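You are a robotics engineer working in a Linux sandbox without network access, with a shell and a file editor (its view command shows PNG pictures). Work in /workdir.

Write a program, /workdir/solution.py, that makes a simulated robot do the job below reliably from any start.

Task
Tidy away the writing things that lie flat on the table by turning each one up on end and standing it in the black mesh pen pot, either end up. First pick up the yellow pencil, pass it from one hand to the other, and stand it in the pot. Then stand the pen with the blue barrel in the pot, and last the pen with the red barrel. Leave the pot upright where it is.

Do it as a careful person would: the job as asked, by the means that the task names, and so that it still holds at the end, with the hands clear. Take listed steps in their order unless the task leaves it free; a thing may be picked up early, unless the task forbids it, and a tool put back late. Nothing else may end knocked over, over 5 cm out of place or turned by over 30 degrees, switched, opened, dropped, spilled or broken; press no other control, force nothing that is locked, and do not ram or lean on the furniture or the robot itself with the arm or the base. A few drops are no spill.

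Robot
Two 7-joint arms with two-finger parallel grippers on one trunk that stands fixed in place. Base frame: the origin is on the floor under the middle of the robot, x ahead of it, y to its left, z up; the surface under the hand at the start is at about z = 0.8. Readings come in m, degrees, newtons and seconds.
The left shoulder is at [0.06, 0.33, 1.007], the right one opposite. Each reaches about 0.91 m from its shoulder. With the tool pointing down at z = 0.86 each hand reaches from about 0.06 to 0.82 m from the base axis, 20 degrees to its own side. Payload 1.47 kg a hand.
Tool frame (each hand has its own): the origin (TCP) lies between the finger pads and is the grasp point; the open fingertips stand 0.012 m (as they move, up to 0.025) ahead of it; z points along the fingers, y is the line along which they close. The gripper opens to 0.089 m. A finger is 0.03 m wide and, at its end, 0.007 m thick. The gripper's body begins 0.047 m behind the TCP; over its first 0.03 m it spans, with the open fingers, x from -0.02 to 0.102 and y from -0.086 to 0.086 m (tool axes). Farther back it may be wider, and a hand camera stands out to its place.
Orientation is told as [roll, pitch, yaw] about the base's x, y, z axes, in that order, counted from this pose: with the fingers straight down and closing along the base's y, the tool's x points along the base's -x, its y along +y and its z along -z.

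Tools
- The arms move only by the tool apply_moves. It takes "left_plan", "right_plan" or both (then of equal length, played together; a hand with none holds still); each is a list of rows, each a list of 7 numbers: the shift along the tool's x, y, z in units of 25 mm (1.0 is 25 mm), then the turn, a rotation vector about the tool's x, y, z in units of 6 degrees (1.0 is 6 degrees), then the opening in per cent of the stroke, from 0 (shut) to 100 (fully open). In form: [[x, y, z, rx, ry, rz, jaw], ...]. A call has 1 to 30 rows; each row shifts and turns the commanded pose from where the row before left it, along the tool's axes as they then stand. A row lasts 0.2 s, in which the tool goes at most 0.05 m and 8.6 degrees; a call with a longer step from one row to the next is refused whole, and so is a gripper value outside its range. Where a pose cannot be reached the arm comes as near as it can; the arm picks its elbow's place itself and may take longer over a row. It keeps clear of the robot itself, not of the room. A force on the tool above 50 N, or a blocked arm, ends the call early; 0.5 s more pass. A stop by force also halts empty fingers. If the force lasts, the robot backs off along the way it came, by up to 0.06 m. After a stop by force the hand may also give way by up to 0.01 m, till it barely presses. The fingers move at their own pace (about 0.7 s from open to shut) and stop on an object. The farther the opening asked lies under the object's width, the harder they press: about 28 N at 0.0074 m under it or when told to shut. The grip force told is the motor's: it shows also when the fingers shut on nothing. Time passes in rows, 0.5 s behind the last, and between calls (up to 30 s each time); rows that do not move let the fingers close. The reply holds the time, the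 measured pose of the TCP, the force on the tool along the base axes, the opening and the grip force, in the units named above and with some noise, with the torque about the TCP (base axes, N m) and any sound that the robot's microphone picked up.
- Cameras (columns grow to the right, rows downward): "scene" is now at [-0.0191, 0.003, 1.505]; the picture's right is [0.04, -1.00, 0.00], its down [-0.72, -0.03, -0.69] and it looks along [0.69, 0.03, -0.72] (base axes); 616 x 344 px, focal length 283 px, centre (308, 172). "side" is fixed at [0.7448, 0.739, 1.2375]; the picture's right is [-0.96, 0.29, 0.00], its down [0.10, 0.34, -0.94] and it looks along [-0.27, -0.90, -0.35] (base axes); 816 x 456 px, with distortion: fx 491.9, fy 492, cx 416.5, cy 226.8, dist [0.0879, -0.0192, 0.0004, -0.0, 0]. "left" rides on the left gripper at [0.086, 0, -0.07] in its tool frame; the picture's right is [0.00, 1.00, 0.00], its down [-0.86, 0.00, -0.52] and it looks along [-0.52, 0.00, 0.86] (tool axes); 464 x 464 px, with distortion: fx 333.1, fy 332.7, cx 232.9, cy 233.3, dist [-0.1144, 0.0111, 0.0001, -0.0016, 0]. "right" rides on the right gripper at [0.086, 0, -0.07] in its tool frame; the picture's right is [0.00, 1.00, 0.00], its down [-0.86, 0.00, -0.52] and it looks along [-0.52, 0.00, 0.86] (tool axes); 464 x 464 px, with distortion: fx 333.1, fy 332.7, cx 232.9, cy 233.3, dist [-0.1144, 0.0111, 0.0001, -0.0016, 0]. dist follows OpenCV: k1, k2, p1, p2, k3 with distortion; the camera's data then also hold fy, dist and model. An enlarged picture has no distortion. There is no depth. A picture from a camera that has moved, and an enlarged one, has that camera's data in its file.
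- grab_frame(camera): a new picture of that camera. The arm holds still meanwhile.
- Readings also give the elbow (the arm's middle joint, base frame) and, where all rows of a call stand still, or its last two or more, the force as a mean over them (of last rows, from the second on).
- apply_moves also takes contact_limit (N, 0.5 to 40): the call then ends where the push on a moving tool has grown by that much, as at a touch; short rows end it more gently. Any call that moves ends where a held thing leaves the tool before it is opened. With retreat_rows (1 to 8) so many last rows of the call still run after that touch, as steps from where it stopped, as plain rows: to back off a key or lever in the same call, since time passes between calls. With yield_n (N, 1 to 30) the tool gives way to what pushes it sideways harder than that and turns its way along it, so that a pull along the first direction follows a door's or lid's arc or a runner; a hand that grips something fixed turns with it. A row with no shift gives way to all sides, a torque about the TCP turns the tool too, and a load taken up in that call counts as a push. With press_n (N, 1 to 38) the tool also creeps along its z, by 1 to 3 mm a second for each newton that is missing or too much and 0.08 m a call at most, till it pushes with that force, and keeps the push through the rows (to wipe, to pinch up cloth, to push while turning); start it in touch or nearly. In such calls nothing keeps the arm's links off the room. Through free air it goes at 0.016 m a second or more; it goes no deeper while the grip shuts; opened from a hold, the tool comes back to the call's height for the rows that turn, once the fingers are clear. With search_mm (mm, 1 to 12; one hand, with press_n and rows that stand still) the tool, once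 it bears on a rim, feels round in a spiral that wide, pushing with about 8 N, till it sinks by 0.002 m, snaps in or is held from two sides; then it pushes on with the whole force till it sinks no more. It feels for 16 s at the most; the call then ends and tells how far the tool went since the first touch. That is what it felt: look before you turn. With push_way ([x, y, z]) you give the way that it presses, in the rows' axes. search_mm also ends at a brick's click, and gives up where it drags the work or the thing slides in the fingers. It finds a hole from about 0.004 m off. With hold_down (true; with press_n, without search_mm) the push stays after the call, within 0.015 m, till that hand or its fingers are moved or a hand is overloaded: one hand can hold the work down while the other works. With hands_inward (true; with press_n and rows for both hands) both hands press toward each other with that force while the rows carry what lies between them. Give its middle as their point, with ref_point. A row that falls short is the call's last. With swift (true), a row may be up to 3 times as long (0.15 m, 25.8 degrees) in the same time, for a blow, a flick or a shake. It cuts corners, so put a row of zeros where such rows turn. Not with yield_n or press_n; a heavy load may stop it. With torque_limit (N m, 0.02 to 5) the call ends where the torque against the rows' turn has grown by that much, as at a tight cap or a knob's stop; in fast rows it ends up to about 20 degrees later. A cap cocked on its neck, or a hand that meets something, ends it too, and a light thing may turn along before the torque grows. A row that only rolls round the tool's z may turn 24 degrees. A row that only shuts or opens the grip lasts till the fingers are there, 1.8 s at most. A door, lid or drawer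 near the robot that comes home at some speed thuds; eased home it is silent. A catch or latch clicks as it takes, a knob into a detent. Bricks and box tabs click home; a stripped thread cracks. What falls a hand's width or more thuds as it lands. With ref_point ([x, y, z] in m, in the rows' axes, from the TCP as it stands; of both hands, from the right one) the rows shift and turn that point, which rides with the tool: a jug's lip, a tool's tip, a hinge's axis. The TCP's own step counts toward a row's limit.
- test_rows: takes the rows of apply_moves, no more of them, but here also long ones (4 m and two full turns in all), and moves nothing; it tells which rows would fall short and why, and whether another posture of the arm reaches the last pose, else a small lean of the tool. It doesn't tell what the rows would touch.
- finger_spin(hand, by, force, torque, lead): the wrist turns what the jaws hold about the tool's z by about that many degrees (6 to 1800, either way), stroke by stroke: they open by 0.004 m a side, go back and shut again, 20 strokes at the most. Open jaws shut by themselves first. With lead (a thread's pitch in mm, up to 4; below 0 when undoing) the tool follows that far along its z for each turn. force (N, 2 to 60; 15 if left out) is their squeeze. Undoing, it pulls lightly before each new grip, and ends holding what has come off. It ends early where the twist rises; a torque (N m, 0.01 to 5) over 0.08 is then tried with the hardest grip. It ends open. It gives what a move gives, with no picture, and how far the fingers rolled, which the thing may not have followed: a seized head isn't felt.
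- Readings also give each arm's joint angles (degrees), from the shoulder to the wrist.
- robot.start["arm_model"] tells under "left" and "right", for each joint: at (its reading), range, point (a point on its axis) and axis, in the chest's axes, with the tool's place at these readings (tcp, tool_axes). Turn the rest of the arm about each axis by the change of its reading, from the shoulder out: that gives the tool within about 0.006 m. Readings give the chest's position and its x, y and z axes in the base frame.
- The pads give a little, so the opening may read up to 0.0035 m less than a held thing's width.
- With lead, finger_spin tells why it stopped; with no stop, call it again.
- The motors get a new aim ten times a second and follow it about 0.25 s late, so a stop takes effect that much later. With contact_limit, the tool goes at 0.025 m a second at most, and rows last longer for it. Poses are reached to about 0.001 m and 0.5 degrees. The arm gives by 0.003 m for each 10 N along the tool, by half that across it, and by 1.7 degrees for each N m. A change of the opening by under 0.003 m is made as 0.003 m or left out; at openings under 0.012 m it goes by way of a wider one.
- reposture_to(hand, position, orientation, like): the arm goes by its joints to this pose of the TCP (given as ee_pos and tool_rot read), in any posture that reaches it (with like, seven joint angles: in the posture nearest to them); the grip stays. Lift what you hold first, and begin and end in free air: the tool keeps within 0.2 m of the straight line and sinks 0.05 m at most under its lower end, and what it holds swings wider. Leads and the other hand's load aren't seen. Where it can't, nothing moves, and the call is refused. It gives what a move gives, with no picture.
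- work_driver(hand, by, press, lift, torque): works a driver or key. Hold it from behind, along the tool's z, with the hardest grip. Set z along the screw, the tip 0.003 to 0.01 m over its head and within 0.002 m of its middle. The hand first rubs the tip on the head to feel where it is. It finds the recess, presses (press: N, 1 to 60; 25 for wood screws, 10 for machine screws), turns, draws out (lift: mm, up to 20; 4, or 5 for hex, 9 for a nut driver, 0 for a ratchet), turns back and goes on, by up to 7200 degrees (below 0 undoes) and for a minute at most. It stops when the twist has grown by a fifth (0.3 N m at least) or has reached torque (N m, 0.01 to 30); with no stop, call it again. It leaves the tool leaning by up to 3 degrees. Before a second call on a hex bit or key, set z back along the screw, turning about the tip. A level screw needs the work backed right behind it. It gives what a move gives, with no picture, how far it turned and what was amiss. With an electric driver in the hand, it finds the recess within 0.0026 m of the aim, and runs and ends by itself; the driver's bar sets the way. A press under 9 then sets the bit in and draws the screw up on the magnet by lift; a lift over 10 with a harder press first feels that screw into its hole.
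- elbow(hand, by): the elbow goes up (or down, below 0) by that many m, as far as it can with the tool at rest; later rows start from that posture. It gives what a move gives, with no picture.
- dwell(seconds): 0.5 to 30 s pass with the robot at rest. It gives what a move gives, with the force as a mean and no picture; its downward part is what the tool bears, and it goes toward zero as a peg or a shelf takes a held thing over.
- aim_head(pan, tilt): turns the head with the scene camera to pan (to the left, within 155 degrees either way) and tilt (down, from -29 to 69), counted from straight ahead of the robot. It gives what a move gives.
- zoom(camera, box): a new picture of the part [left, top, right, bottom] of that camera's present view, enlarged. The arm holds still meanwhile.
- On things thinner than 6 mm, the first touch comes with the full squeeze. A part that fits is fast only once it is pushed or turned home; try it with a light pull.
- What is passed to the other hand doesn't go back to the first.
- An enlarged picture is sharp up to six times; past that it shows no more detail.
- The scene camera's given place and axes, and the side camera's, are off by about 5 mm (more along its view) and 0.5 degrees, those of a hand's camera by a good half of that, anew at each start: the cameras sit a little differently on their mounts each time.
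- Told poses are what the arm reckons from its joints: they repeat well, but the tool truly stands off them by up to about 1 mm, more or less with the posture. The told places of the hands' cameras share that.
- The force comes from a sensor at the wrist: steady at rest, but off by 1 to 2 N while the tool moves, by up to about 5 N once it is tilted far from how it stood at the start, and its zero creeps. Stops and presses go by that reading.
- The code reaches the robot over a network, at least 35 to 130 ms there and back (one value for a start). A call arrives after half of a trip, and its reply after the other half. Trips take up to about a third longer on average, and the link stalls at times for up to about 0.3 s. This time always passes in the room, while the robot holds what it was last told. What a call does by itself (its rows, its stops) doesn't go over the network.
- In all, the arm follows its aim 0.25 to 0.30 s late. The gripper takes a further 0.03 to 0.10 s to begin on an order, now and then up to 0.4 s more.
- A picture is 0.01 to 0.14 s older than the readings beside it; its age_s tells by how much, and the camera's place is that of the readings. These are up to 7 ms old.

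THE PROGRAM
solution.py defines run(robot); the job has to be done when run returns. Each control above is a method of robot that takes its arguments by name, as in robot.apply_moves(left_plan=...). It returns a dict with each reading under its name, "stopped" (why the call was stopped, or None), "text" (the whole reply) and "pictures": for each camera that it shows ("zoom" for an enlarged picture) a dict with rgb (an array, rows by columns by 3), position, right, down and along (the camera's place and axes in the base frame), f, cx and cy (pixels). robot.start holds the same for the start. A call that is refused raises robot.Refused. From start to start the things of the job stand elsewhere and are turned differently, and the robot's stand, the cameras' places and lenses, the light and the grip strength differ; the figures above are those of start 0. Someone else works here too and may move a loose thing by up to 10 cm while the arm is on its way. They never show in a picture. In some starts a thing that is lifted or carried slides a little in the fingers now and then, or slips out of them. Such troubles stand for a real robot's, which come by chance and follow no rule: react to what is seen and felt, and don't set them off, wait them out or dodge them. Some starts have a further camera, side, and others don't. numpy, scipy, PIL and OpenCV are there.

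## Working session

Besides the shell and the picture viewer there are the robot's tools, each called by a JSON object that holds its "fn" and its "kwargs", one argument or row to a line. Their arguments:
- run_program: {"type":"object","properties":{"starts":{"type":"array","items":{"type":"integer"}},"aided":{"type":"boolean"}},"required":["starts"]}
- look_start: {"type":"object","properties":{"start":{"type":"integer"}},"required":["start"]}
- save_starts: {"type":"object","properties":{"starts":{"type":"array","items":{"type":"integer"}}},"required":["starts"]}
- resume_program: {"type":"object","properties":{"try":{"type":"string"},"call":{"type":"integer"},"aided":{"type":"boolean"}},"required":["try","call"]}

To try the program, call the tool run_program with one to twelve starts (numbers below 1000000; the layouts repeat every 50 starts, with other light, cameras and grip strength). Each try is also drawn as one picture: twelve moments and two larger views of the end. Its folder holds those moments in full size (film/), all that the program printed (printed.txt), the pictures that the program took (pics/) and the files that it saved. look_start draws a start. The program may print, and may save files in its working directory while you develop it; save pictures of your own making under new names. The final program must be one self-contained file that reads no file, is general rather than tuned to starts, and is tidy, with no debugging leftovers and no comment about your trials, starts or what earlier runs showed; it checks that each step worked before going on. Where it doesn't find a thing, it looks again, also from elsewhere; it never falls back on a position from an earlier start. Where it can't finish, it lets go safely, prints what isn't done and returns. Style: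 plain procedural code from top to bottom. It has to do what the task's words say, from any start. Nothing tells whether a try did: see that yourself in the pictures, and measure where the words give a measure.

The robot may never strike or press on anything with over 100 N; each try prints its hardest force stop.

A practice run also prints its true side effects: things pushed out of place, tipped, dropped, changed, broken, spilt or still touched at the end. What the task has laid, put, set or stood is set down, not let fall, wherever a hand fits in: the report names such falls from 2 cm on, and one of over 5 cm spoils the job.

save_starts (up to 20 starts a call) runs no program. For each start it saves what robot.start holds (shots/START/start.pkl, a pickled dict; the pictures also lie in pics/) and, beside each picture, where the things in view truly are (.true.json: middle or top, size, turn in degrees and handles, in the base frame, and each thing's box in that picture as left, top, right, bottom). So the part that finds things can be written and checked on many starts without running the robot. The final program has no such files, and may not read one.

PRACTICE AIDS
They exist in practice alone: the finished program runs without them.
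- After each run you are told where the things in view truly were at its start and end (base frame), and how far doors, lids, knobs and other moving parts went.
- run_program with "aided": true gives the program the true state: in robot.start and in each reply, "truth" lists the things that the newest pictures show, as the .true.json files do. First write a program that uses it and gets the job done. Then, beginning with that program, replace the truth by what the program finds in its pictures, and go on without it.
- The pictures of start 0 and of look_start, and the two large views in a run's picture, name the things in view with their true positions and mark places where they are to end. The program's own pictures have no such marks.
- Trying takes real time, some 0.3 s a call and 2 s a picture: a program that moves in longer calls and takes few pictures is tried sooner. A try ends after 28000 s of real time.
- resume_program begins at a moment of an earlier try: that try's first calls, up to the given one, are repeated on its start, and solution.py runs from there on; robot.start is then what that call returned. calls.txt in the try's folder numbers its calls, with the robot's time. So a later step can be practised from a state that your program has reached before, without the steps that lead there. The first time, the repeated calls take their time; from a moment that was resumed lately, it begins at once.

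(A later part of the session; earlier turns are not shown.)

View /workdir/dev/g.png

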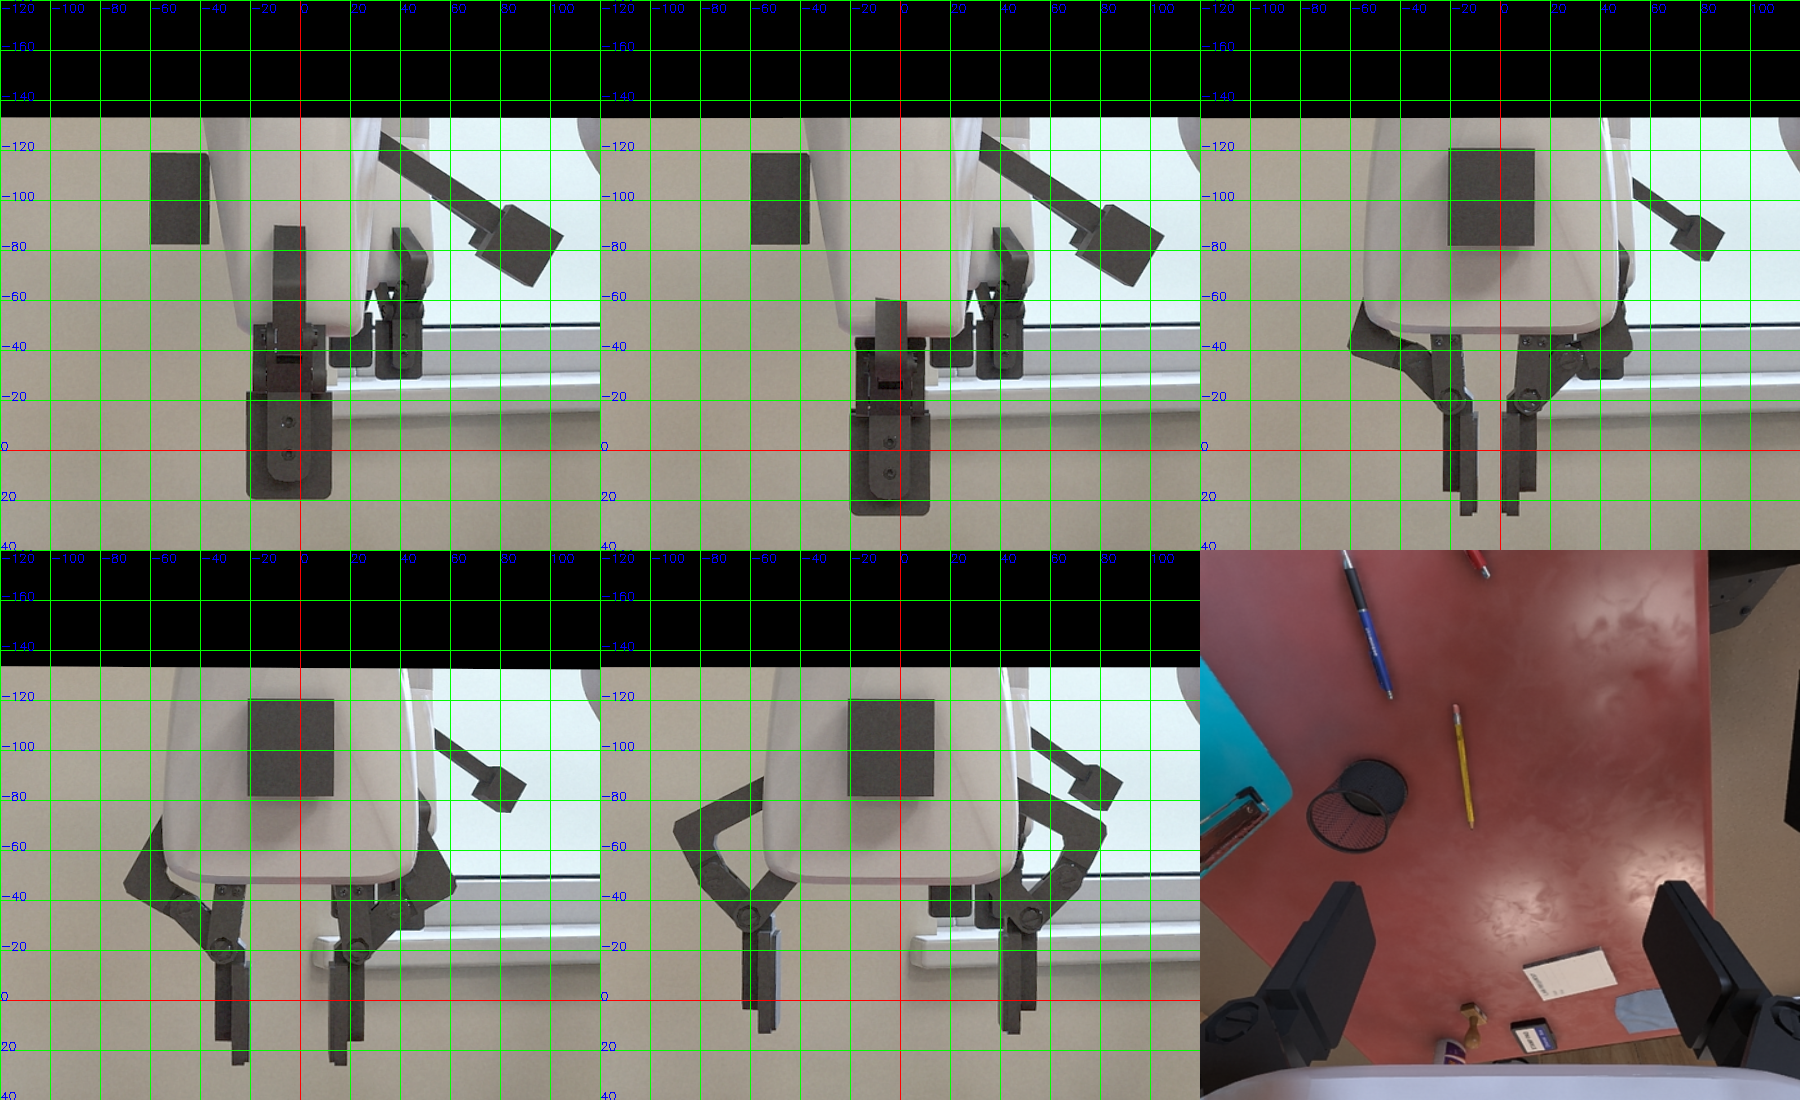

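```bash
cd /workdir; python3 -c "
import pickle,numpy as np
for h in ('left','right'):
  o=[]
  for i in range(40):
    s=pickle.load(open(f'shots/{i}/start.pkl','rb')); c=s['pictures'][h]
    o.append([*(c['position']-s[h+'_ee_pos']),*c['along'],c['right'][0],c['f'],c['cx'],c['cy']])
  o=np.array(o); print(o.min(0).round(3),o.max(0).round(3))
"
cat > solution.py <<'E'
import numpy as np, pickle, time
from scipy.spatial.transform import Rotation as Rot
R0=np.diag([-1.,1,-1])
def pose(s,h): return np.array(s[h+'_ee_pos']), Rot.from_euler('xyz',s[h+'_tool_rot'],degrees=True).as_matrix()@R0
def rows(p,R,p1,R1,jaw,step=0.04):
    rv=Rot.from_matrix(R.T@R1).as_rotvec()
    n=int(max(1,np.ceil(np.linalg.norm(p1-p)/step),np.ceil(np.degrees(np.linalg.norm(rv))/8)))
    out=[]
    for i in range(n):
        Ri=R@Rot.from_rotvec(rv*i/n).as_matrix()
        out.append([*(Ri.T@(p1-p)/n/0.025),*(np.degrees(rv)/n/6),jaw])
    return [[float(x) for x in r] for r in out]
def run(robot):
    log=[]
    s=robot.start
    T={t['name']:t for t in s['truth']}
    def go(P,e,jaw,step=0.04,**k):
        nonlocal s
        s=robot.apply_moves(right_plan=rows(*pose(s,'right'),np.array(P),Rot.from_euler('xyz',e,degrees=True).as_matrix()@R0,jaw,step),**k)
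        print(s['t'],s['stopped'],s['right_ee_pos'],s['right_tool_rot'],s['right_contact_force'],s['right_gripper_width'],s['right_joint angles'])
    s=robot.apply_moves(left_plan=rows(*pose(s,'left'),np.array([0.3,0.6,1.15]),Rot.from_euler('z',90,degrees=True).as_matrix()@R0,100))
    for n in ('pencil','blue ballpoint pen','red ballpoint pen'):
        c=np.array(T[n]['centre'])
        go(c+[-0.08,-0.0,0.13],[20 if n=='pencil' else 0,-10,-10],100)
        log.append((n,s,robot.zoom(camera='right',box=[80,80,384,384])))
    go([0.45,-0.22,0.9],[0,0,-120],30)
    for tilt,jaw in ((0,10),(0,22),(0,34),(0,45),(-20,22),(-35,22),(-45,22),(35,22)):
        e=[0,-tilt,-120]
        z=0.8+0.025*np.cos(np.radians(tilt))+0.015*abs(np.sin(np.radians(tilt)))
        go([0.45,-0.22,z+0.02],e,jaw)
        go([0.45,-0.22,z+0.005],e,jaw)
        print('tilt',tilt,'jaw',jaw,'expect',z)
        go([0.45,-0.22,z-0.005],e,jaw,0.0007,contact_limit=2.5)
        if tilt==0 and jaw==10: print(s['text'])
        s=robot.dwell(seconds=0.5); print(s['right_ee_pos'],s['right_contact_force'])
        go([0.45,-0.22,z+0.02],e,jaw)
    pickle.dump(log,open('log.pkl','wb'))
E
```

```text
[-8.800e-02  0.000e+00  6.800e-02  5.140e-01 -3.000e-03 -8.580e-01
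 -6.000e-03  3.331e+02  2.329e+02  2.333e+02] [-8.500e-02  1.000e-03  7.000e-02  5.200e-01  2.000e-03 -8.540e-01
  2.000e-03  3.331e+02  2.329e+02  2.333e+02]
[-8.600e-02 -1.000e-03  6.900e-02  5.130e-01 -3.000e-03 -8.580e-01
 -3.000e-03  3.331e+02  2.329e+02  2.333e+02] [-8.500e-02  0.000e+00  7.000e-02  5.180e-01  7.000e-03 -8.550e-01
  4.000e-03  3.331e+02  2.329e+02  2.333e+02]
```

{"fn": "run_program", "kwargs": {
  "starts": [0],
  "aided": true
}}

```text
start 0: the program ran to its end; ended at 65 s after 48 calls; force stops 0; side effects: none; picture: runs/004_start0/film.png
truly, at the start (base frame, m): pencil middle [0.618, 0.167, 0.804], turned 76.0 degrees; pen pot middle [0.732, 0.156, 0.849], turned -95.0 degrees; blue ballpoint pen middle [0.652, -0.016, 0.805], turned -98.0 degrees; red ballpoint pen middle [0.546, -0.093, 0.805], turned -76.0 degrees; red pen button middle [0.528, -0.025, 0.805], slid to -0.0 (shut 0.0, open 0.005)
truly, at the end (base frame, m): pencil middle [0.618, 0.167, 0.804], turned 76.0 degrees; pen pot middle [0.732, 0.156, 0.849], turned -95.0 degrees; blue ballpoint pen middle [0.652, -0.016, 0.805], turned -98.0 degrees; red ballpoint pen middle [0.546, -0.093, 0.805], turned -76.0 degrees; red pen button middle [0.528, -0.025, 0.805], slid to -0.0 (shut 0.0, open 0.005); visit form middle [0.495, -0.442, 0.8], its own corners [[0.359, -0.329, 0.8], [0.352, -0.545, 0.801], [0.631, -0.555, 0.8], [0.638, -0.339, 0.8]], 100% lying open; blue pen button middle [0.66, 0.053, 0.805], slid to -0.0 (shut 0.0, open 0.005); screen cloth middle [0.442, 0.79, 0.801], its own corners [[0.362, 0.865, 0.801], [0.369, 0.72, 0.801], [0.514, 0.72, 0.801], [0.507, 0.864, 0.801]], 100% lying open; teal clipboard lid middle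 [0.815, -0.025, 0.941], turned to 91.1 degrees (shut 0.0, open 110.0); lab request pad middle [0.581, 0.615, 0.805], turned -84.0 degrees
truly, parts that move: red pen button slides from 0 (shut) to 5 (open) mm: -0 at the start, -0 to -0 on the way, -0 at the end; blue pen button slides from 0 (shut) to 5 (open) mm: -0 at the start, -0 to -0 on the way, -0 at the end; teal clipboard clip turns from 0 (shut) to 50 (open) degrees: -0 at the start, -0 to -0 on the way, -0 at the end; teal clipboard lid turns from 0 (shut) to 110 (open) degrees: 91.1 at the start, 91.1 to 91.1 on the way, 91.1 at the end; teal clipboard latch turns from 0 (shut) to 30 (open) degrees: -0 at the start, -0 to -0 on the way, -0 at the end; teal clipboard pen flap turns from 0 (shut) to 91 (open) degrees: -0 at the start, -0 to -0 on the way, -0 at the end
8286] [-0.2, 20.2, -119.6] [0.0, 0.0, 0.4] 0.02 [42.1, -4.1, -29.3, 151.0, 35.4, 22.7, -79.6]
[0.4501, -0.22, 0.8286] [0.0, 0.0, 0.3]
44.9 None [0.4501, -0.2193, 0.849] [0.3, 19.9, -120.1] [0.0, -0.1, 0.0] 0.02 [39.8, -8.2, -27.8, 151.3, 26.4, 24.6, -71.1]
45.9 None [0.4493, -0.2207, 0.8491] [-0.2, 35.3, -120.2] [-0.1, -0.2, -0.1] 0.02 [48.9, -10.3, -39.7, 153.7, 62.7, 23.2, -108.0]
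46.7 None [0.4507, -0.2201, 0.8342] [0.1, 34.8, -120.0] [-0.4, -0.2, -0.5] 0.02 [50.6, -6.2, -40.8, 152.6, 69.7, 23.7, -114.1]
tilt -35 jaw 22 expect 0.8290824476524905
49.2 stopped in row 10 (right hand): the force on the tool changed by as much as was asked; the commanded pose now lies on the row's line, as far along as the tool got [0.4502, -0.2203, 0.8292] [0.1, 34.8, -120.0] [0.1, -0.2, 0.0] 0.02 [50.9, -4.9, -40.9, 152.3, 72.0, 24.1, -116.2]
[0.4502, -0.2202, 0.8292] [0.1, -0.2, 0.0]
51.1 None [0.45, -0.2199, 0.849] [0.2, 34.8, -120.0] [-0.2, -0.2, -0.5] 0.02 [48.9, -10.2, -39.2, 153.8, 62.0, 22.6, -107.1]
52.1 None [0.4502, -0.2198, 0.848] [-0.4, 45.4, -120.1] [-0.5, -0.3, -0.8] 0.02 [50.7, -8.8, -46.4, 153.6, 81.8, 30.9, -129.8]
52.9 None [0.4502, -0.2202, 0.834] [0.0, 44.9, -119.8] [-0.2, 0.1, -0.2] 0.02 [51.1, -4.8, -47.0, 152.9, 86.4, 32.8, -134.1]
tilt -45 jaw 22 expect 0.828284271247462
55.4 stopped in row 10 (right hand): the force on the tool changed by as much as was asked; the commanded pose now lies on the row's line, as far along as the tool got [0.4498, -0.2206, 0.8282] [-0.1, 44.9, -119.8] [-0.2, 0.0, -0.2] 0.02 [51.1, -3.2, -47.2, 152.7, 88.1, 33.9, -135.7]
[0.4498, -0.2206, 0.8282] [0.0, -0.2, -0.4]
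57.3 None [0.4496, -0.2193, 0.8486] [-0.1, 45.0, -120.4] [-0.1, 0.1, -0.5] 0.02 [50.5, -9.4, -45.5, 153.9, 82.1, 29.5, -129.3]
60.1 None [0.4514, -0.221, 0.8497] [0.4, -34.9, -120.4] [0.0, 0.1, 0.5] 0.02 [41.0, 20.1, -16.2, 113.4, -14.5, 76.8, -28.3]
60.9 None [0.4492, -0.2195, 0.8329] [-0.2, -35.3, -119.6] [-0.2, 0.4, 0.3] 0.02 [40.8, 21.8, -15.8, 114.0, -14.3, 74.9, -28.3]
tilt 35 jaw 22 expect 0.8290824476524905
63.2 stopped in row 8 (right hand): the force on the tool changed by as much as was asked; the commanded pose now lies on the row's line, as far along as the tool got [0.4504, -0.2197, 0.8291] [-0.2, -35.2, -120.1] [-0.4, 0.5, 0.4] 0.02 [40.5, 22.4, -15.8, 113.9, -14.0, 74.5, -28.1]
[0.4503, -0.2197, 0.8291] [-0.3, 0.5, 0.2]
65.0 None [0.4486, -0.2204, 0.8488] [0.0, -34.4, -119.7] [-0.4, 0.3, 0.1] 0.02 [40.7, 19.4, -15.7, 114.4, -14.6, 76.1, -28.6]
```

```bash
cd /workdir; grep -A2 '^tilt' runs/004_start0/printed.txt | sed 's/the force on the tool changed.*got//' | head -24; python3 -c "
import pickle,cv2,numpy as np
L=pickle.load(open('runs/004_start0/log.pkl','rb'))
outs=[]
for n,s,r in L:
    c=r['pictures']['zoom']; t=[t for t in r['truth'] if t['name']==n][0]
    y=np.radians(t['yaw']); d=np.array([np.cos(y),np.sin(y),0]); e=np.array([-d[1],d[0],0])
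    k=7; A,B=np.meshgrid(np.arange(-100,100,1/k)/1000,np.arange(-15,15,1/k)/1000)
    P=np.array(t['centre'])+A[...,None]*d+B[...,None]*e-c['position']
    z=P@c['along']; u=c['cx']+c['f']*(P@c['right'])/z; v=c['cy']+c['f']*(P@c['down'])/z
    im=cv2.remap(c['rgb'],u.astype('f4'),v.astype('f4'),cv2.INTER_LINEAR)
    for g in range(-100,100,10):
        cv2.line(im,((g+100)*k,0),((g+100)*k,40),(0,255,0)); cv2.putText(im,str(g),((g+100)*k+2,12),0,0.4,(255,255,255))
    cv2.line(im,(0,15*k),(60,15*k),(0,255,0));cv2.line(im,(1340,15*k),(1400,15*k),(0,255,0))
    outs.append(im[:,:1392])
outs.append(np.hstack([r['pictures']['zoom']['rgb'] for n,s,r in L]))
cv2.imwrite('dev/g.png',np.vstack(outs)[...,::-1])
"
```

```text
tilt 0 jaw 10 expect 0.8250000000000001
17.6 stopped in row 10 (right hand):  [0.4497, -0.2187, 0.8251] [0.0, -0.2, -120.1] [-0.1, -0.1, 0.2] 0.008 [39.4, 1.9, -23.4, 141.2, 1.1, 37.2, -44.7]
t: 17.6
--
tilt 0 jaw 22 expect 0.8250000000000001
23.7 stopped in row 10 (right hand):  [0.4496, -0.2198, 0.8253] [0.1, 0.1, -119.8] [-0.3, 0.3, 0.5] 0.02 [38.9, 1.7, -23.0, 141.4, 1.1, 36.9, -45.3]
[0.4496, -0.2198, 0.8253] [-0.3, 0.3, 0.2]
--
tilt 0 jaw 34 expect 0.8250000000000001
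29.8 stopped in row 10 (right hand):  [0.4494, -0.2198, 0.8247] [0.0, 0.1, -120.1] [-0.3, 0.1, 0.6] 0.0301 [38.5, 1.7, -22.7, 141.5, 1.1, 36.9, -45.0]
[0.4494, -0.2198, 0.8248] [-0.3, 0.1, 0.4]
--
tilt 0 jaw 45 expect 0.8250000000000001
36.4 stopped in row 11 (right hand):  [0.4491, -0.2199, 0.8239] [-0.1, -0.1, -120.0] [-0.1, -0.2, 0.1] 0.04 [38.2, 1.9, -22.3, 141.3, 1.2, 37.1, -45.0]
[0.4492, -0.2199, 0.8239] [-0.1, 0.0, 0.0]
--
tilt -20 jaw 22 expect 0.8286226176695328
43.0 stopped in row 10 (right hand):  [0.4501, -0.22, 0.8286] [-0.2, 20.2, -119.6] [0.0, 0.0, 0.4] 0.02 [42.1, -4.1, -29.3, 151.0, 35.4, 22.7, -79.6]
[0.4501, -0.22, 0.8286] [0.0, 0.0, 0.3]
--
tilt -35 jaw 22 expect 0.8290824476524905
49.2 stopped in row 10 (right hand):  [0.4502, -0.2203, 0.8292] [0.1, 34.8, -120.0] [0.1, -0.2, 0.0] 0.02 [50.9, -4.9, -40.9, 152.3, 72.0, 24.1, -116.2]
[0.4502, -0.2202, 0.8292] [0.1, -0.2, 0.0]
--
```

View /workdir/dev/g.png

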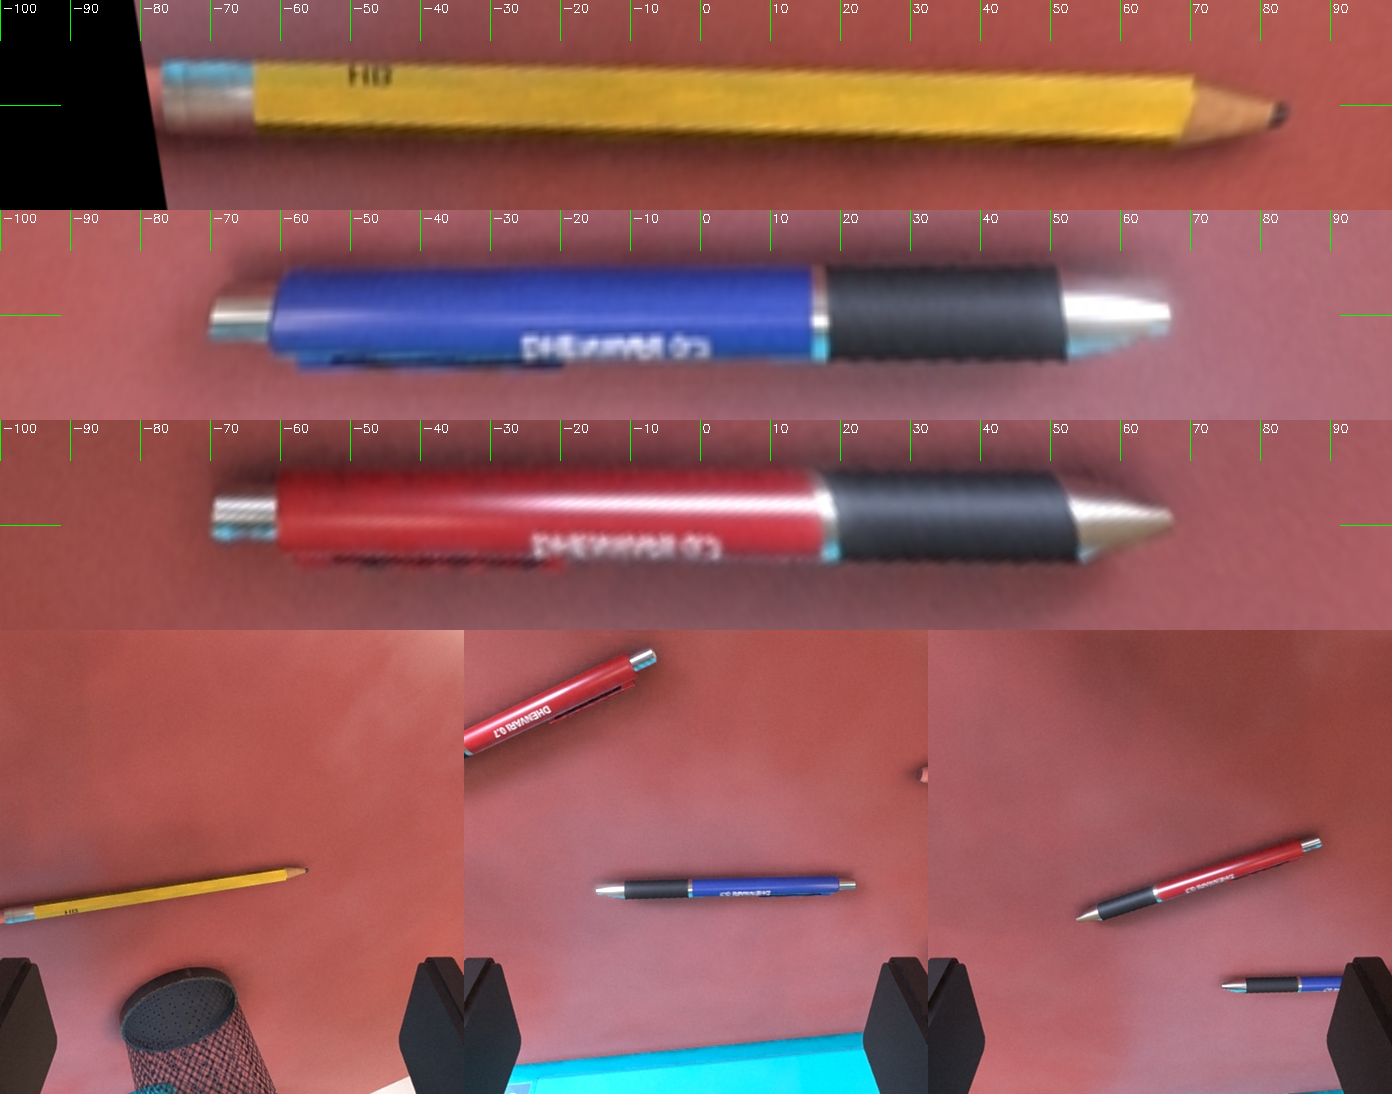

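```bash
cd /workdir; mkdir -p src; cat > src/00_head.py <<'E'
"""Stand the pencil (passed from hand to hand), the blue pen and the red pen in the mesh pot.

A writing thing is called a stick here; its pose is its middle and the way to its point.
It is gripped near one end by a tilted hand, with its long part in view of the hand's camera.
Half a turn of the wrist then hangs it upright, so that it can be lowered into the pot.
Lengths are in m; angles are in degrees unless they come from np.radians.
"""
import itertools

import cv2
import numpy as np
from scipy.spatial.transform import Rotation

TABLE_Z = 0.8
UP = np.array([0.0, 0.0, 1.0])
TOOL_DOWN = np.diag([-1.0, 1.0, -1.0])
SIDE = {"left": 1.0, "right": -1.0}
OTHER = {"left": "right", "right": "left"}

STROKE = 0.089
FINGER_END = 0.025
FINGER_HALF = 0.015
FINGER_THICK = 0.007

POT_RADIUS = 0.039
POT_HEIGHT = 0.098
POT_FLOOR = 0.004

# Stretches along each stick, counted from its middle toward its point: its ends, the coloured
# barrel and the black rubber. "holds" are the places, near either end, where it is gripped.
PEN = {"radius": 0.005, "ends": (-0.072, 0.065), "barrel": (-0.063, 0.014),
       "rubber": (0.016, 0.050), "holds": (-0.045, 0.038)}
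STICKS = {
    "pencil": {"radius": 0.004, "ends": (-0.086, 0.086), "barrel": (-0.062, 0.070),
               "rubber": None, "holds": (-0.052, 0.055)},
    "blue pen": PEN,
    "red pen": PEN,
}


# ---------------------------------------------------------------- geometry

def unit(v):
    return v / np.maximum(np.linalg.norm(v, axis=-1, keepdims=True), 1e-9)


def level(angle):
    """Horizontal unit vectors at these angles (radians) from straight ahead."""
    return np.stack([np.cos(angle), np.sin(angle), np.zeros_like(angle)], axis=-1)


def turn(axis, degrees):
    """Rotation matrices about the x, y or z axis."""
    vectors = np.radians(degrees)[..., None] * np.eye(3)["xyz".index(axis)]
    return Rotation.from_rotvec(vectors).as_matrix()


def turned(matrices, vectors):
    return np.einsum("...ij,...j->...i", matrices, vectors)


def every(*choices):
    """All combinations of the choices, one to a row."""
    return np.stack(np.meshgrid(*choices, indexing="ij"), axis=-1).reshape(-1, len(choices))


def climb(score, guesses, step, keep=3):
    """Refine the best few guesses on ever finer grids; return the winner and its score."""
    scores = np.concatenate([score(guesses[i:i + 2000]) for i in range(0, len(guesses), 2000)])
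    around = every(*[(0, -1, 1, -0.5, 0.5)] * len(step)) * step
    results = []
    for best in guesses[np.argsort(-scores)[:keep]]:
        for scale in (1, 1, 0.5, 0.5, 0.25, 0.12):
            near = best + around * scale
            values = score(near)
            best = near[values.argmax()]
        results.append((best, values.max()))
    return max(results, key=lambda result: result[1])


E
cat > src/10_see.py <<'E'
# ---------------------------------------------------------------- pictures

def project(view, points):
    """Pixel columns and rows of points in the base frame."""
    seen = (points - view["position"]) @ np.array([view["right"], view["down"], view["along"]]).T
    depth = np.maximum(seen[..., 2], 1e-3)
    return (view["cx"] + view["f"] * seen[..., 0] / depth,
            view["cy"] + view["f"] * seen[..., 1] / depth)


def on_level(view, columns, rows, height):
    """Where the rays through these pixels come down to a height."""
    rays = (np.outer(columns - view["cx"], view["right"]) + np.outer(rows - view["cy"], view["down"])
            + view["f"] * view["along"])
    return view["position"] + rays * ((height - view["position"][2]) / np.minimum(rays[:, 2:], -1))


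def sample(view, layer, points):
    """A layer's values at the points; NaN outside the picture."""
    columns, rows = (a.reshape(len(points), -1).astype(np.float32) for a in project(view, points))
    values = cv2.remap(view[layer], columns, rows, cv2.INTER_LINEAR, borderValue=np.nan)
    return values.reshape(points.shape[:-1])


def with_layers(picture):
    """The picture with layers that tell how much each pixel has of each thing's colour."""
    red, green, blue = cv2.split(cv2.GaussianBlur(picture["rgb"].astype(np.float32), (0, 0), 0.7))
    total = red + green + blue + 30
    redness = (red - (green + blue) / 2) / total
    desk = redness[(redness > 0.1) & (np.abs(green - blue) < 0.06 * total)]
    desk_redness = np.median(desk) if len(desk) > 0.1 * redness.size else 0.22
    return {**picture,
            "pencil": np.clip(((np.minimum(red, green) - blue) / total - 0.04) / 0.18, 0, 1),
            "blue pen": np.clip(((blue - np.maximum(red, 1.3 * green)) / total + 0.02) / 0.18, 0, 1),
            "red pen": np.clip((redness - np.float32(desk_redness)) / 0.18, -0.2, 1.5),
            "teal": (np.minimum(green, blue) - red) / total,
            "dark": -np.log(np.maximum(np.maximum(red, green), blue) + 12),
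            "redness": redness}


def camera_shift(view, tcp, axes):
    """How far a hand's camera sits from its told place, from the outline of the open fingers."""
    outline, outward = [], []
    for side, t in itertools.product((-1, 1), np.linspace(0, 1, 12)):
        outline += [(0.0155, side * 0.0510, 0.007 - 0.018 * t), (0.010 - 0.021 * t, side * 0.0448, 0.0115)]
        outward += [(0, side, 0), (0, -side, 0)]
    outline, outward = tcp + np.array(outline) @ axes.T, np.array(outward) @ axes.T

    def score(shifts):
        points = outline - shifts[:, None]
        steps = [sample(view, "dark", points - gap * outward) - sample(view, "dark", points + gap * outward)
                 for gap in (0.0005, 0.0015, 0.003)]
        return np.nan_to_num(np.tanh(steps)).mean(axis=(0, 2))

    span = np.arange(-0.012, 0.0121, 0.002)
    return climb(score, every(span, span, span), [0.0015] * 3)


def ridge(view, layer, points, across, radius):
    """By how much a layer is higher on a rod than on both sides of it."""
    on = np.mean([sample(view, layer, points + k * radius * across) for k in (-0.6, 0, 0.6)], axis=0)
    beside = [sample(view, layer, points + k * (radius + 0.003) * across) for k in (-1, 1)]
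    return on - np.maximum(*beside)


def stick_likeness(view, name, middles, ways):
    """How well the picture shows this stick at each pose: about 0 for not at all, 1 for clearly."""
    stick = STICKS[name]
    across = unit(np.cross(ways, middles - view["position"]))[:, None]

    def shown(layer, places):
        points = middles[:, None] + np.array(places)[:, None] * ways[:, None]
        return np.clip(np.nan_to_num(ridge(view, layer, points, across, stick["radius"])), 0, 1).mean(axis=1)

    def stretch(layer, start, end):
        gaps = np.array([0.001, 0.0025, 0.005])
        within = shown(layer, [*(start + gaps), *(end - gaps)])
        beyond = shown(layer, [*(start - gaps), *(end + gaps)])
        return 0.75 * shown(layer, np.linspace(start + 0.002, end - 0.002, 12)) + 0.25 * (within - beyond)

    barrel = stretch(name, *stick["barrel"])
    if stick["rubber"] is None:
        return barrel
    return barrel * (0.4 + 0.8 * stretch("dark", *stick["rubber"]))


def find_lying(view, name):
    """The pose of a stick that lies on the table, or None."""
    height = TABLE_Z + STICKS[name]["radius"]
    start, end = STICKS[name]["barrel"]
    grid = every(np.arange(0.2, 1.0, 0.002), np.arange(-0.65, 0.7, 0.002), [height]).reshape(400, -1, 3)
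    colour = np.nan_to_num(sample(view, name, grid))
    thin = cv2.morphologyEx(colour, cv2.MORPH_TOPHAT, np.ones((11, 11), np.uint8))
    count, labels, stats, _ = cv2.connectedComponentsWithStats(np.uint8(cv2.blur(thin, (3, 3)) > 0.3))
    guesses = []
    for label in 1 + np.argsort(-stats[1:, cv2.CC_STAT_AREA])[:25]:
        spots = grid[labels == label][:, :2]
        if len(spots) < 15:
            break
        way = np.linalg.eigh(np.cov(spots.T))[1][:, 1]
        for sign, place in itertools.product((1, -1), np.linspace(start, end, 21)):
            guesses.append([*(spots.mean(axis=0) - sign * place * way), np.arctan2(sign * way[1], sign * way[0])])
    if not guesses:
        return None

    def poses(rows):
        return np.insert(rows[..., :2], 2, height, axis=-1), level(rows[..., 2])

    best, score = climb(lambda rows: stick_likeness(view, name, *poses(rows)),
                        np.array(guesses), [0.003, 0.003, 0.04])
    note("lying", name, best, score)
    return poses(best) if score > 0.25 else None


def pot_likeness(view, feet):
    """How well the picture shows the pot's dark rim and floor, for each place of the pot."""
    spokes = level(np.linspace(0, 2 * np.pi, 32, endpoint=False))
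    rim = feet[:, None] + POT_RADIUS * spokes + (POT_HEIGHT - 0.002) * UP
    across = unit(np.cross(np.cross(UP, spokes), rim - view["position"]))
    rim_seen = np.clip(ridge(view, "dark", rim, across, 0.002), -0.1, 0.6)
    floor_seen = np.clip(sample(view, "dark", feet[:, None] + (POT_RADIUS - 0.005) * spokes + POT_FLOOR * UP)
                         - sample(view, "dark", feet[:, None] + (POT_RADIUS + 0.008) * spokes + POT_FLOOR * UP),
                         -0.3, 0.5)
    return np.nan_to_num(1.5 * rim_seen).mean(axis=1) + np.nan_to_num(0.7 * floor_seen).mean(axis=1)


def find_pot(view, near=None, within=0.0):
    """The middle of the pot's foot, or None. It is sought near a place, or all over the table."""
    if near is None:
        guesses = every(np.arange(0.3, 0.95, 0.006), np.arange(-0.45, 0.45, 0.006))
    else:
        span = np.arange(-within, within, 0.002)
        guesses = near[:2] + every(span, span)
    best, score = climb(lambda rows: pot_likeness(view, np.insert(rows, 2, TABLE_Z, axis=1)),
                        guesses, [0.003, 0.003], keep=10)
    note("pot", best, score)
    return np.append(best, TABLE_Z) if score > 0.25 else None


def find_lid(view):
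    """The box (lowest and highest corner) round the teal case with its upright lid, or None."""
    count, labels, stats, _ = cv2.connectedComponentsWithStats(
        cv2.morphologyEx(np.uint8(view["teal"] > 0.12), cv2.MORPH_OPEN, np.ones((5, 5), np.uint8)))
    if count < 2 or stats[1:, cv2.CC_STAT_AREA].max() < 500:
        return None
    rows, columns = np.nonzero(labels == 1 + stats[1:, cv2.CC_STAT_AREA].argmax())
    spots = on_level(view, columns, rows, TABLE_Z + 0.015)
    front = np.percentile(spots[:, 0], 2)
    rays = spots - view["position"]
    face = view["position"] + rays * (front - view["position"][0]) / rays[:, :1]
    return (np.array([front, face[:, 1].min(), TABLE_Z]),
            np.array([front + 0.3, face[:, 1].max(), face[:, 2].max()]))


E
cat > dev/t_see.py <<'E'
import pickle,json,glob,time,sys
notes=[]
def note(*a): notes.append(a)
exec(open('src/00_head.py').read()+open('src/10_see.py').read())
np.set_printoptions(precision=1,suppress=True,linewidth=200)
NM={'pencil':'pencil','blue pen':'blue ballpoint pen','red pen':'red ballpoint pen'}
def und(c):
    c=dict(c)
    if 'dist' in c:
        K=np.array([[c['f'],0,c['cx']],[0,c['fy'],c['cy']],[0,0,1]]); K2=K.copy(); K2[1,1]=c['f']
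        c['rgb']=cv2.undistort(c['rgb'],K,c['dist'],None,K2)
    return c
SH=[];ER={}
for i in range(40):
    s=pickle.load(open(f'shots/{i}/start.pkl','rb'))
    th={}
    for f in glob.glob(f'shots/{i}/pics/*.true.json'):
        for t in json.load(open(f))['things']: th[t['name']]=t
    for cam in ('left','right','scene'):
        v=with_layers(und(s['pictures'][cam])); o=f'{i:2d} {cam:5s} '
        if cam!='scene':
            R=Rotation.from_euler('xyz',s[cam+'_tool_rot'],degrees=True).as_matrix()@TOOL_DOWN
            sh,sc=camera_shift(v,np.array(s[cam+'_ee_pos']),R); SH.append(sh*1000)
            v['position']=v['position']+sh; o+=f'{sh*1000} {sc:.2f} '
        else:
            l=find_lid(v); o+=f'{l[0][:2]*100}{l[1][1:]*100} '
        for n in NM:
            notes.clear(); r=find_lying(v,n); t=th[NM[n]]
            if notes:
                b,sc=notes[0][2:]; e=np.array([*((b[:2]-t['centre'][:2])*1000),(np.degrees(b[2])-t['yaw']+180)%360-180])
                ER.setdefault((cam=='scene',n),[]).append([*e,sc,i])
                if r is not None: o+=f'| {n[:3]} {e} {sc:.2f} '
        notes.clear(); r=find_pot(v); b,sc=notes[0][1:]; e=(b-th['pen pot']['centre'][:2])*1000
        ER.setdefault((cam=='scene','pot'),[]).append([*e,0,sc,i])
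        if r is not None: o+=f'| pot {e} {sc:.2f}'
        if i<6 or cam=='scene': print(o if i<6 else o[:40])
print(np.mean(SH,0),np.std(SH,0))
np.set_printoptions(precision=2)
for k,e in ER.items():
    e=np.array(e); g=(np.abs(e[:,:2]).max(1)<45)&(abs(e[:,2])<10); gg=g&(e[:,3]>0.35)
    print(k,g.sum(),gg.sum(),'mean',e[gg,:3].mean(0),'std',e[gg,:3].std(0),'good',np.percentile(e[g,3],[0,10,50,100]),'bad',np.sort(e[~g,3])[-5:])
E
time python3 dev/t_see.py
```

```text
 0 left  [-0.1 -3.5  4.9] 0.78 | pen [1.1 3.3 0.8] 0.70 | blu [-0.4  2.5 -0.2] 0.33 | pot [-3.   2.1] 0.92
 0 right [-3.8  1.4  3.8] 0.72 | pen [-2.2 -3.1  0.9] 0.68 | blu [-3.8 -2.2 -0.1] 0.63 
 0 scene [ 81.8 -16.2][ 13.3 107.5] | pen [-4.9  2.5  0.6] 0.26 | blu [-7.2  0.5 -1. ] 0.36 | pot [-9.9 -0.4] 0.32
 1 left  [-1.6 -1.6 -0.1] 0.68 | pen [-1.8  1.9  0.3] 0.67 
 1 right [-6.   4.3 -1.9] 0.46 | blu [-6.9 -0.4 -0.4] 0.63 | red [-7.5  2.9 -0.8] 0.57 | pot [-9.9 -2.2] 0.31
 1 scene [77.8 -7.8][ 19.6 107.8] | pot [0.3 9.6] 0.31
 2 left  [-0.2 -1.  -1. ] 0.63 | pen [ 4.5  0.7 -0.2] 0.68 | blu [ 3.  -0.3 -0.2] 0.39 | red [ 4.2  3.2 -2.3] 0.40 | pot [-0.2 -0.1] 0.62
 2 right [2.  2.5 5.3] 0.60 | pen [ 5.4 -2.3 -0.5] 0.71 | blu [ 1.2 -3.6 -0.4] 0.39 | red [ 4.2 -0.8 -2.3] 0.34 
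 2 scene [ 86.4 -24.4][  8.4 107.4] | pot [-13.4  -4.1] 0.32
 3 left  [ 3.2 -1.2  2.6] 0.65 
 3 right [-3.7 -1.3 -6.1] 0.47 | blu [-4.7 -4.7 -0.7] 0.49 | red [-0.6 -2.5 -1.5] 0.36 
 3 scene [ 83.  -11.1][ 19.3 107.9] | blu [10.1  0.9  0.4] 0.26 
 4 left  [-1.  -2.   2.4] 0.68 
 4 right [ 3.7 -0.7 -1.1] 0.71 | pen [-64.2  14.2   0.2] 0.31 | blu [-1.6 -1.8  0.4] 0.53 | pot [-5.5 -2.7] 0.55
 4 scene [ 84.1 -26.9][  9. 108.] | blu [20.9 -1.5  1.3] 0.30 | pot [14.   1.3] 0.34
 5 left  [ 2.9  2.4 -5.2] 0.60 
 5 right [-4.3 -2.7  5. ] 0.53 | pen [  -8.3  -73.7 -179.8] 0.26 | blu [-1.1 -1.3 -0.3] 0.62 | red [ 0.9 -0.7 -0.6] 0.38 | pot [-1.3 -1.6] 0.55
 5 scene [ 77.8 -19.8][ 14.  108.1] | blu [ 6.8  3.7 -0.3] 0.34 | pot [5.2 4.4] 0.35
 6 scene [ 85.  -19.1][ 14.  107.9] 
 7 scene [ 81.5 -21.7][ 13.2 107.5] | bl
 8 scene [ 87.1 -15.6][ 13.8 107. ] | po
 9 scene [ 83.8 -18.1][ 13.9 108.1] 
10 scene [ 77.6 -18.3][ 13.5 108. ] | po
11 scene [ 85.3 -15. ][ 18.7 107.1] | po
12 scene [ 83.1 -14.4][ 18.7 107.3] | po
13 scene [ 88.3 -13.3][ 19.2 107.1] | bl
14 scene [ 77.5 -18.4][ 17.6 108.3] | pe
15 scene [ 85.2 -23.7][  8.7 107.5] | po
16 scene [ 78.  -27.4][  8.  107.1] | po
17 scene [ 81.8 -10.6][ 19.  107.8] | po
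18 scene [ 82.7 -19.5][ 13.5 107.9] | po
19 scene [ 80.8 -12.8][ 18.6 107.2] | po
20 scene [ 77.8 -13.6][ 12.9 107.4] | po
21 scene [ 82.8 -17. ][ 18.  107.5] | bl
22 scene [ 83.  -17.1][ 14.3 107.6] | po
23 scene [ 81.8 -25.6][  7.9 107.5] | po
24 scene [ 78.6 -19.3][ 13.4 108.1] | bl
25 scene [ 82.8 -20.9][ 12.1 107.9] | po
26 scene [ 84.1 -23.3][  9.9 107.9] 
27 scene [ 82.3 -19. ][ 13.4 107.4] | po
28 scene [ 76.6 -21.1][ 13.6 108. ] | pe
29 scene [76.5 -8.4][ 13.8 107.3] | pen 
30 scene [ 84.7 -23. ][  9.  107.4] 
31 scene [ 80.6 -10.7][ 19.4 107.5] | po
32 scene [82.  -9.3][ 18.8 107.6] | pot 
33 scene [ 82.4 -18.3][  9.6 107.6] | po
34 scene [ 75.2 -25.2][  7.3 107.3] | pe
35 scene [ 81.9 -19.5][ 14.4 108.3] | po
36 scene [ 83.  -21.3][ 13.4 108.2] | po
37 scene [ 82.4 -26.8][  7.5 107.7] | po
38 scene [ 78.6 -13.8][ 13.3 107.6] | bl
39 scene [ 90.  -19.9][ 13.3 107. ] | pe
[ 0.6 -0.1 -0.4] [2.6 2.  3. ]
(False, 'pencil') 26 24 mean [ 0.72 -1.93  0.01] std [3.38 7.5  0.41] good [0.25 0.47 0.67 0.81] bad [0.77 0.78 0.79 0.79 0.8 ]
(False, 'blue pen') 54 39 mean [-0.34 -1.01 -0.67] std [3.66 2.63 1.05] good [0.05 0.3  0.41 0.7 ] bad [0.01 0.12 0.15 0.17 0.2 ]
(False, 'red pen') 60 34 mean [ 0.54  0.48 -0.98] std [2.82 2.99 0.91] good [0.05 0.14 0.38 0.61] bad [0.12 0.12 0.13 0.2  0.26]
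(False, 'pot') 69 54 mean [-3.7  -0.62  0.  ] std [3.92 2.75 0.  ] good [0.18 0.24 0.55 0.94] bad [0.19 0.19 0.2  0.2  0.21]
(True, 'pencil') 14 0 mean [nan nan nan] std [nan nan nan] good [0.14 0.15 0.22 0.28] bad [0.24 0.26 0.27 0.27 0.31]
(True, 'blue pen') 32 2 mean [ 0.05 -4.48 -1.16] std [7.28 4.98 0.15] good [0.1  0.1  0.2  0.44] bad [0.07 0.08 0.08 0.08 0.13]
(True, 'red pen') 25 0 mean [nan nan nan] std [nan nan nan] good [0.06 0.09 0.15 0.26] bad [0.08 0.09 0.09 0.1  0.1 ]
(True, 'pot') 39 13 mean [-4.73  0.32  0.  ] std [9.77 6.67 0.  ] good [0.22 0.25 0.31 0.62] bad [0.28]/workdir/dev/t_see.py:41: RuntimeWarning: Mean of empty slice.
  print(k,g.sum(),gg.sum(),'mean',e[gg,:3].mean(0),'std',e[gg,:3].std(0),'good',np.percentile(e[g,3],[0,10,50,100]),'bad',np.sort(e[~g,3])[-5:])
numpy/_core/_methods.py:136: RuntimeWarning: invalid value encountered in divide
  ret = um.true_divide(
numpy/_core/_methods.py:222: RuntimeWarning: Degrees of freedom <= 0 for slice
  ret = _var(a, axis=axis, dtype=dtype, out=out, ddof=ddof,
numpy/_core/_methods.py:180: RuntimeWarning: invalid value encountered in divide
  arrmean = um.true_divide(arrmean, div, out=arrmean,
numpy/_core/_methods.py:211: RuntimeWarning: invalid value encountered in divide
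  ret = um.true_divide(

real	0m29.334s
user	0m29.226s
sys	0m0.841s
```

```bash
cd /workdir; cat > dev/t_fing.py <<'E'
exec(open('dev/t_see.py').read().split('SH=[]')[0])
outs=[]
for i,cam in ((0,'left'),(1,'right'),(2,'left'),(3,'right'),(6,'right'),(10,'right')):
    s=pickle.load(open(f'shots/{i}/start.pkl','rb'))
    v=with_layers(und(s['pictures'][cam]))
    R=Rotation.from_euler('xyz',s[cam+'_tool_rot'],degrees=True).as_matrix()@TOOL_DOWN; p=np.array(s[cam+'_ee_pos'])
    sh,sc=camera_shift(v,p,R); v['position']=v['position']+sh
    im=cv2.resize((255*(v['rgb']/255.)**0.55).astype('u1'),None,fx=3,fy=3,interpolation=cv2.INTER_CUBIC)
    for sd in (-1,1):
        C=every([-0.0155,0.0155],[sd*0.0444,sd*0.0514],[-0.027,0.012])
        u,w=project(v,p+C@R.T)
        for a in range(8):
            for b in (1,2,4):
                cv2.line(im,(int(u[a]*3+1),int(w[a]*3+1)),(int(u[a^b]*3+1),int(w[a^b]*3+1)),(0,255,0))
    outs.append(np.hstack([im[800:1392,:400],im[800:1392,-400:]]))
cv2.imwrite('dev/g.png',np.vstack([np.hstack(outs[:2]),np.hstack(outs[2:4])])[...,::-1])
E
python3 dev/t_fing.py
```

```text
(no output)
```

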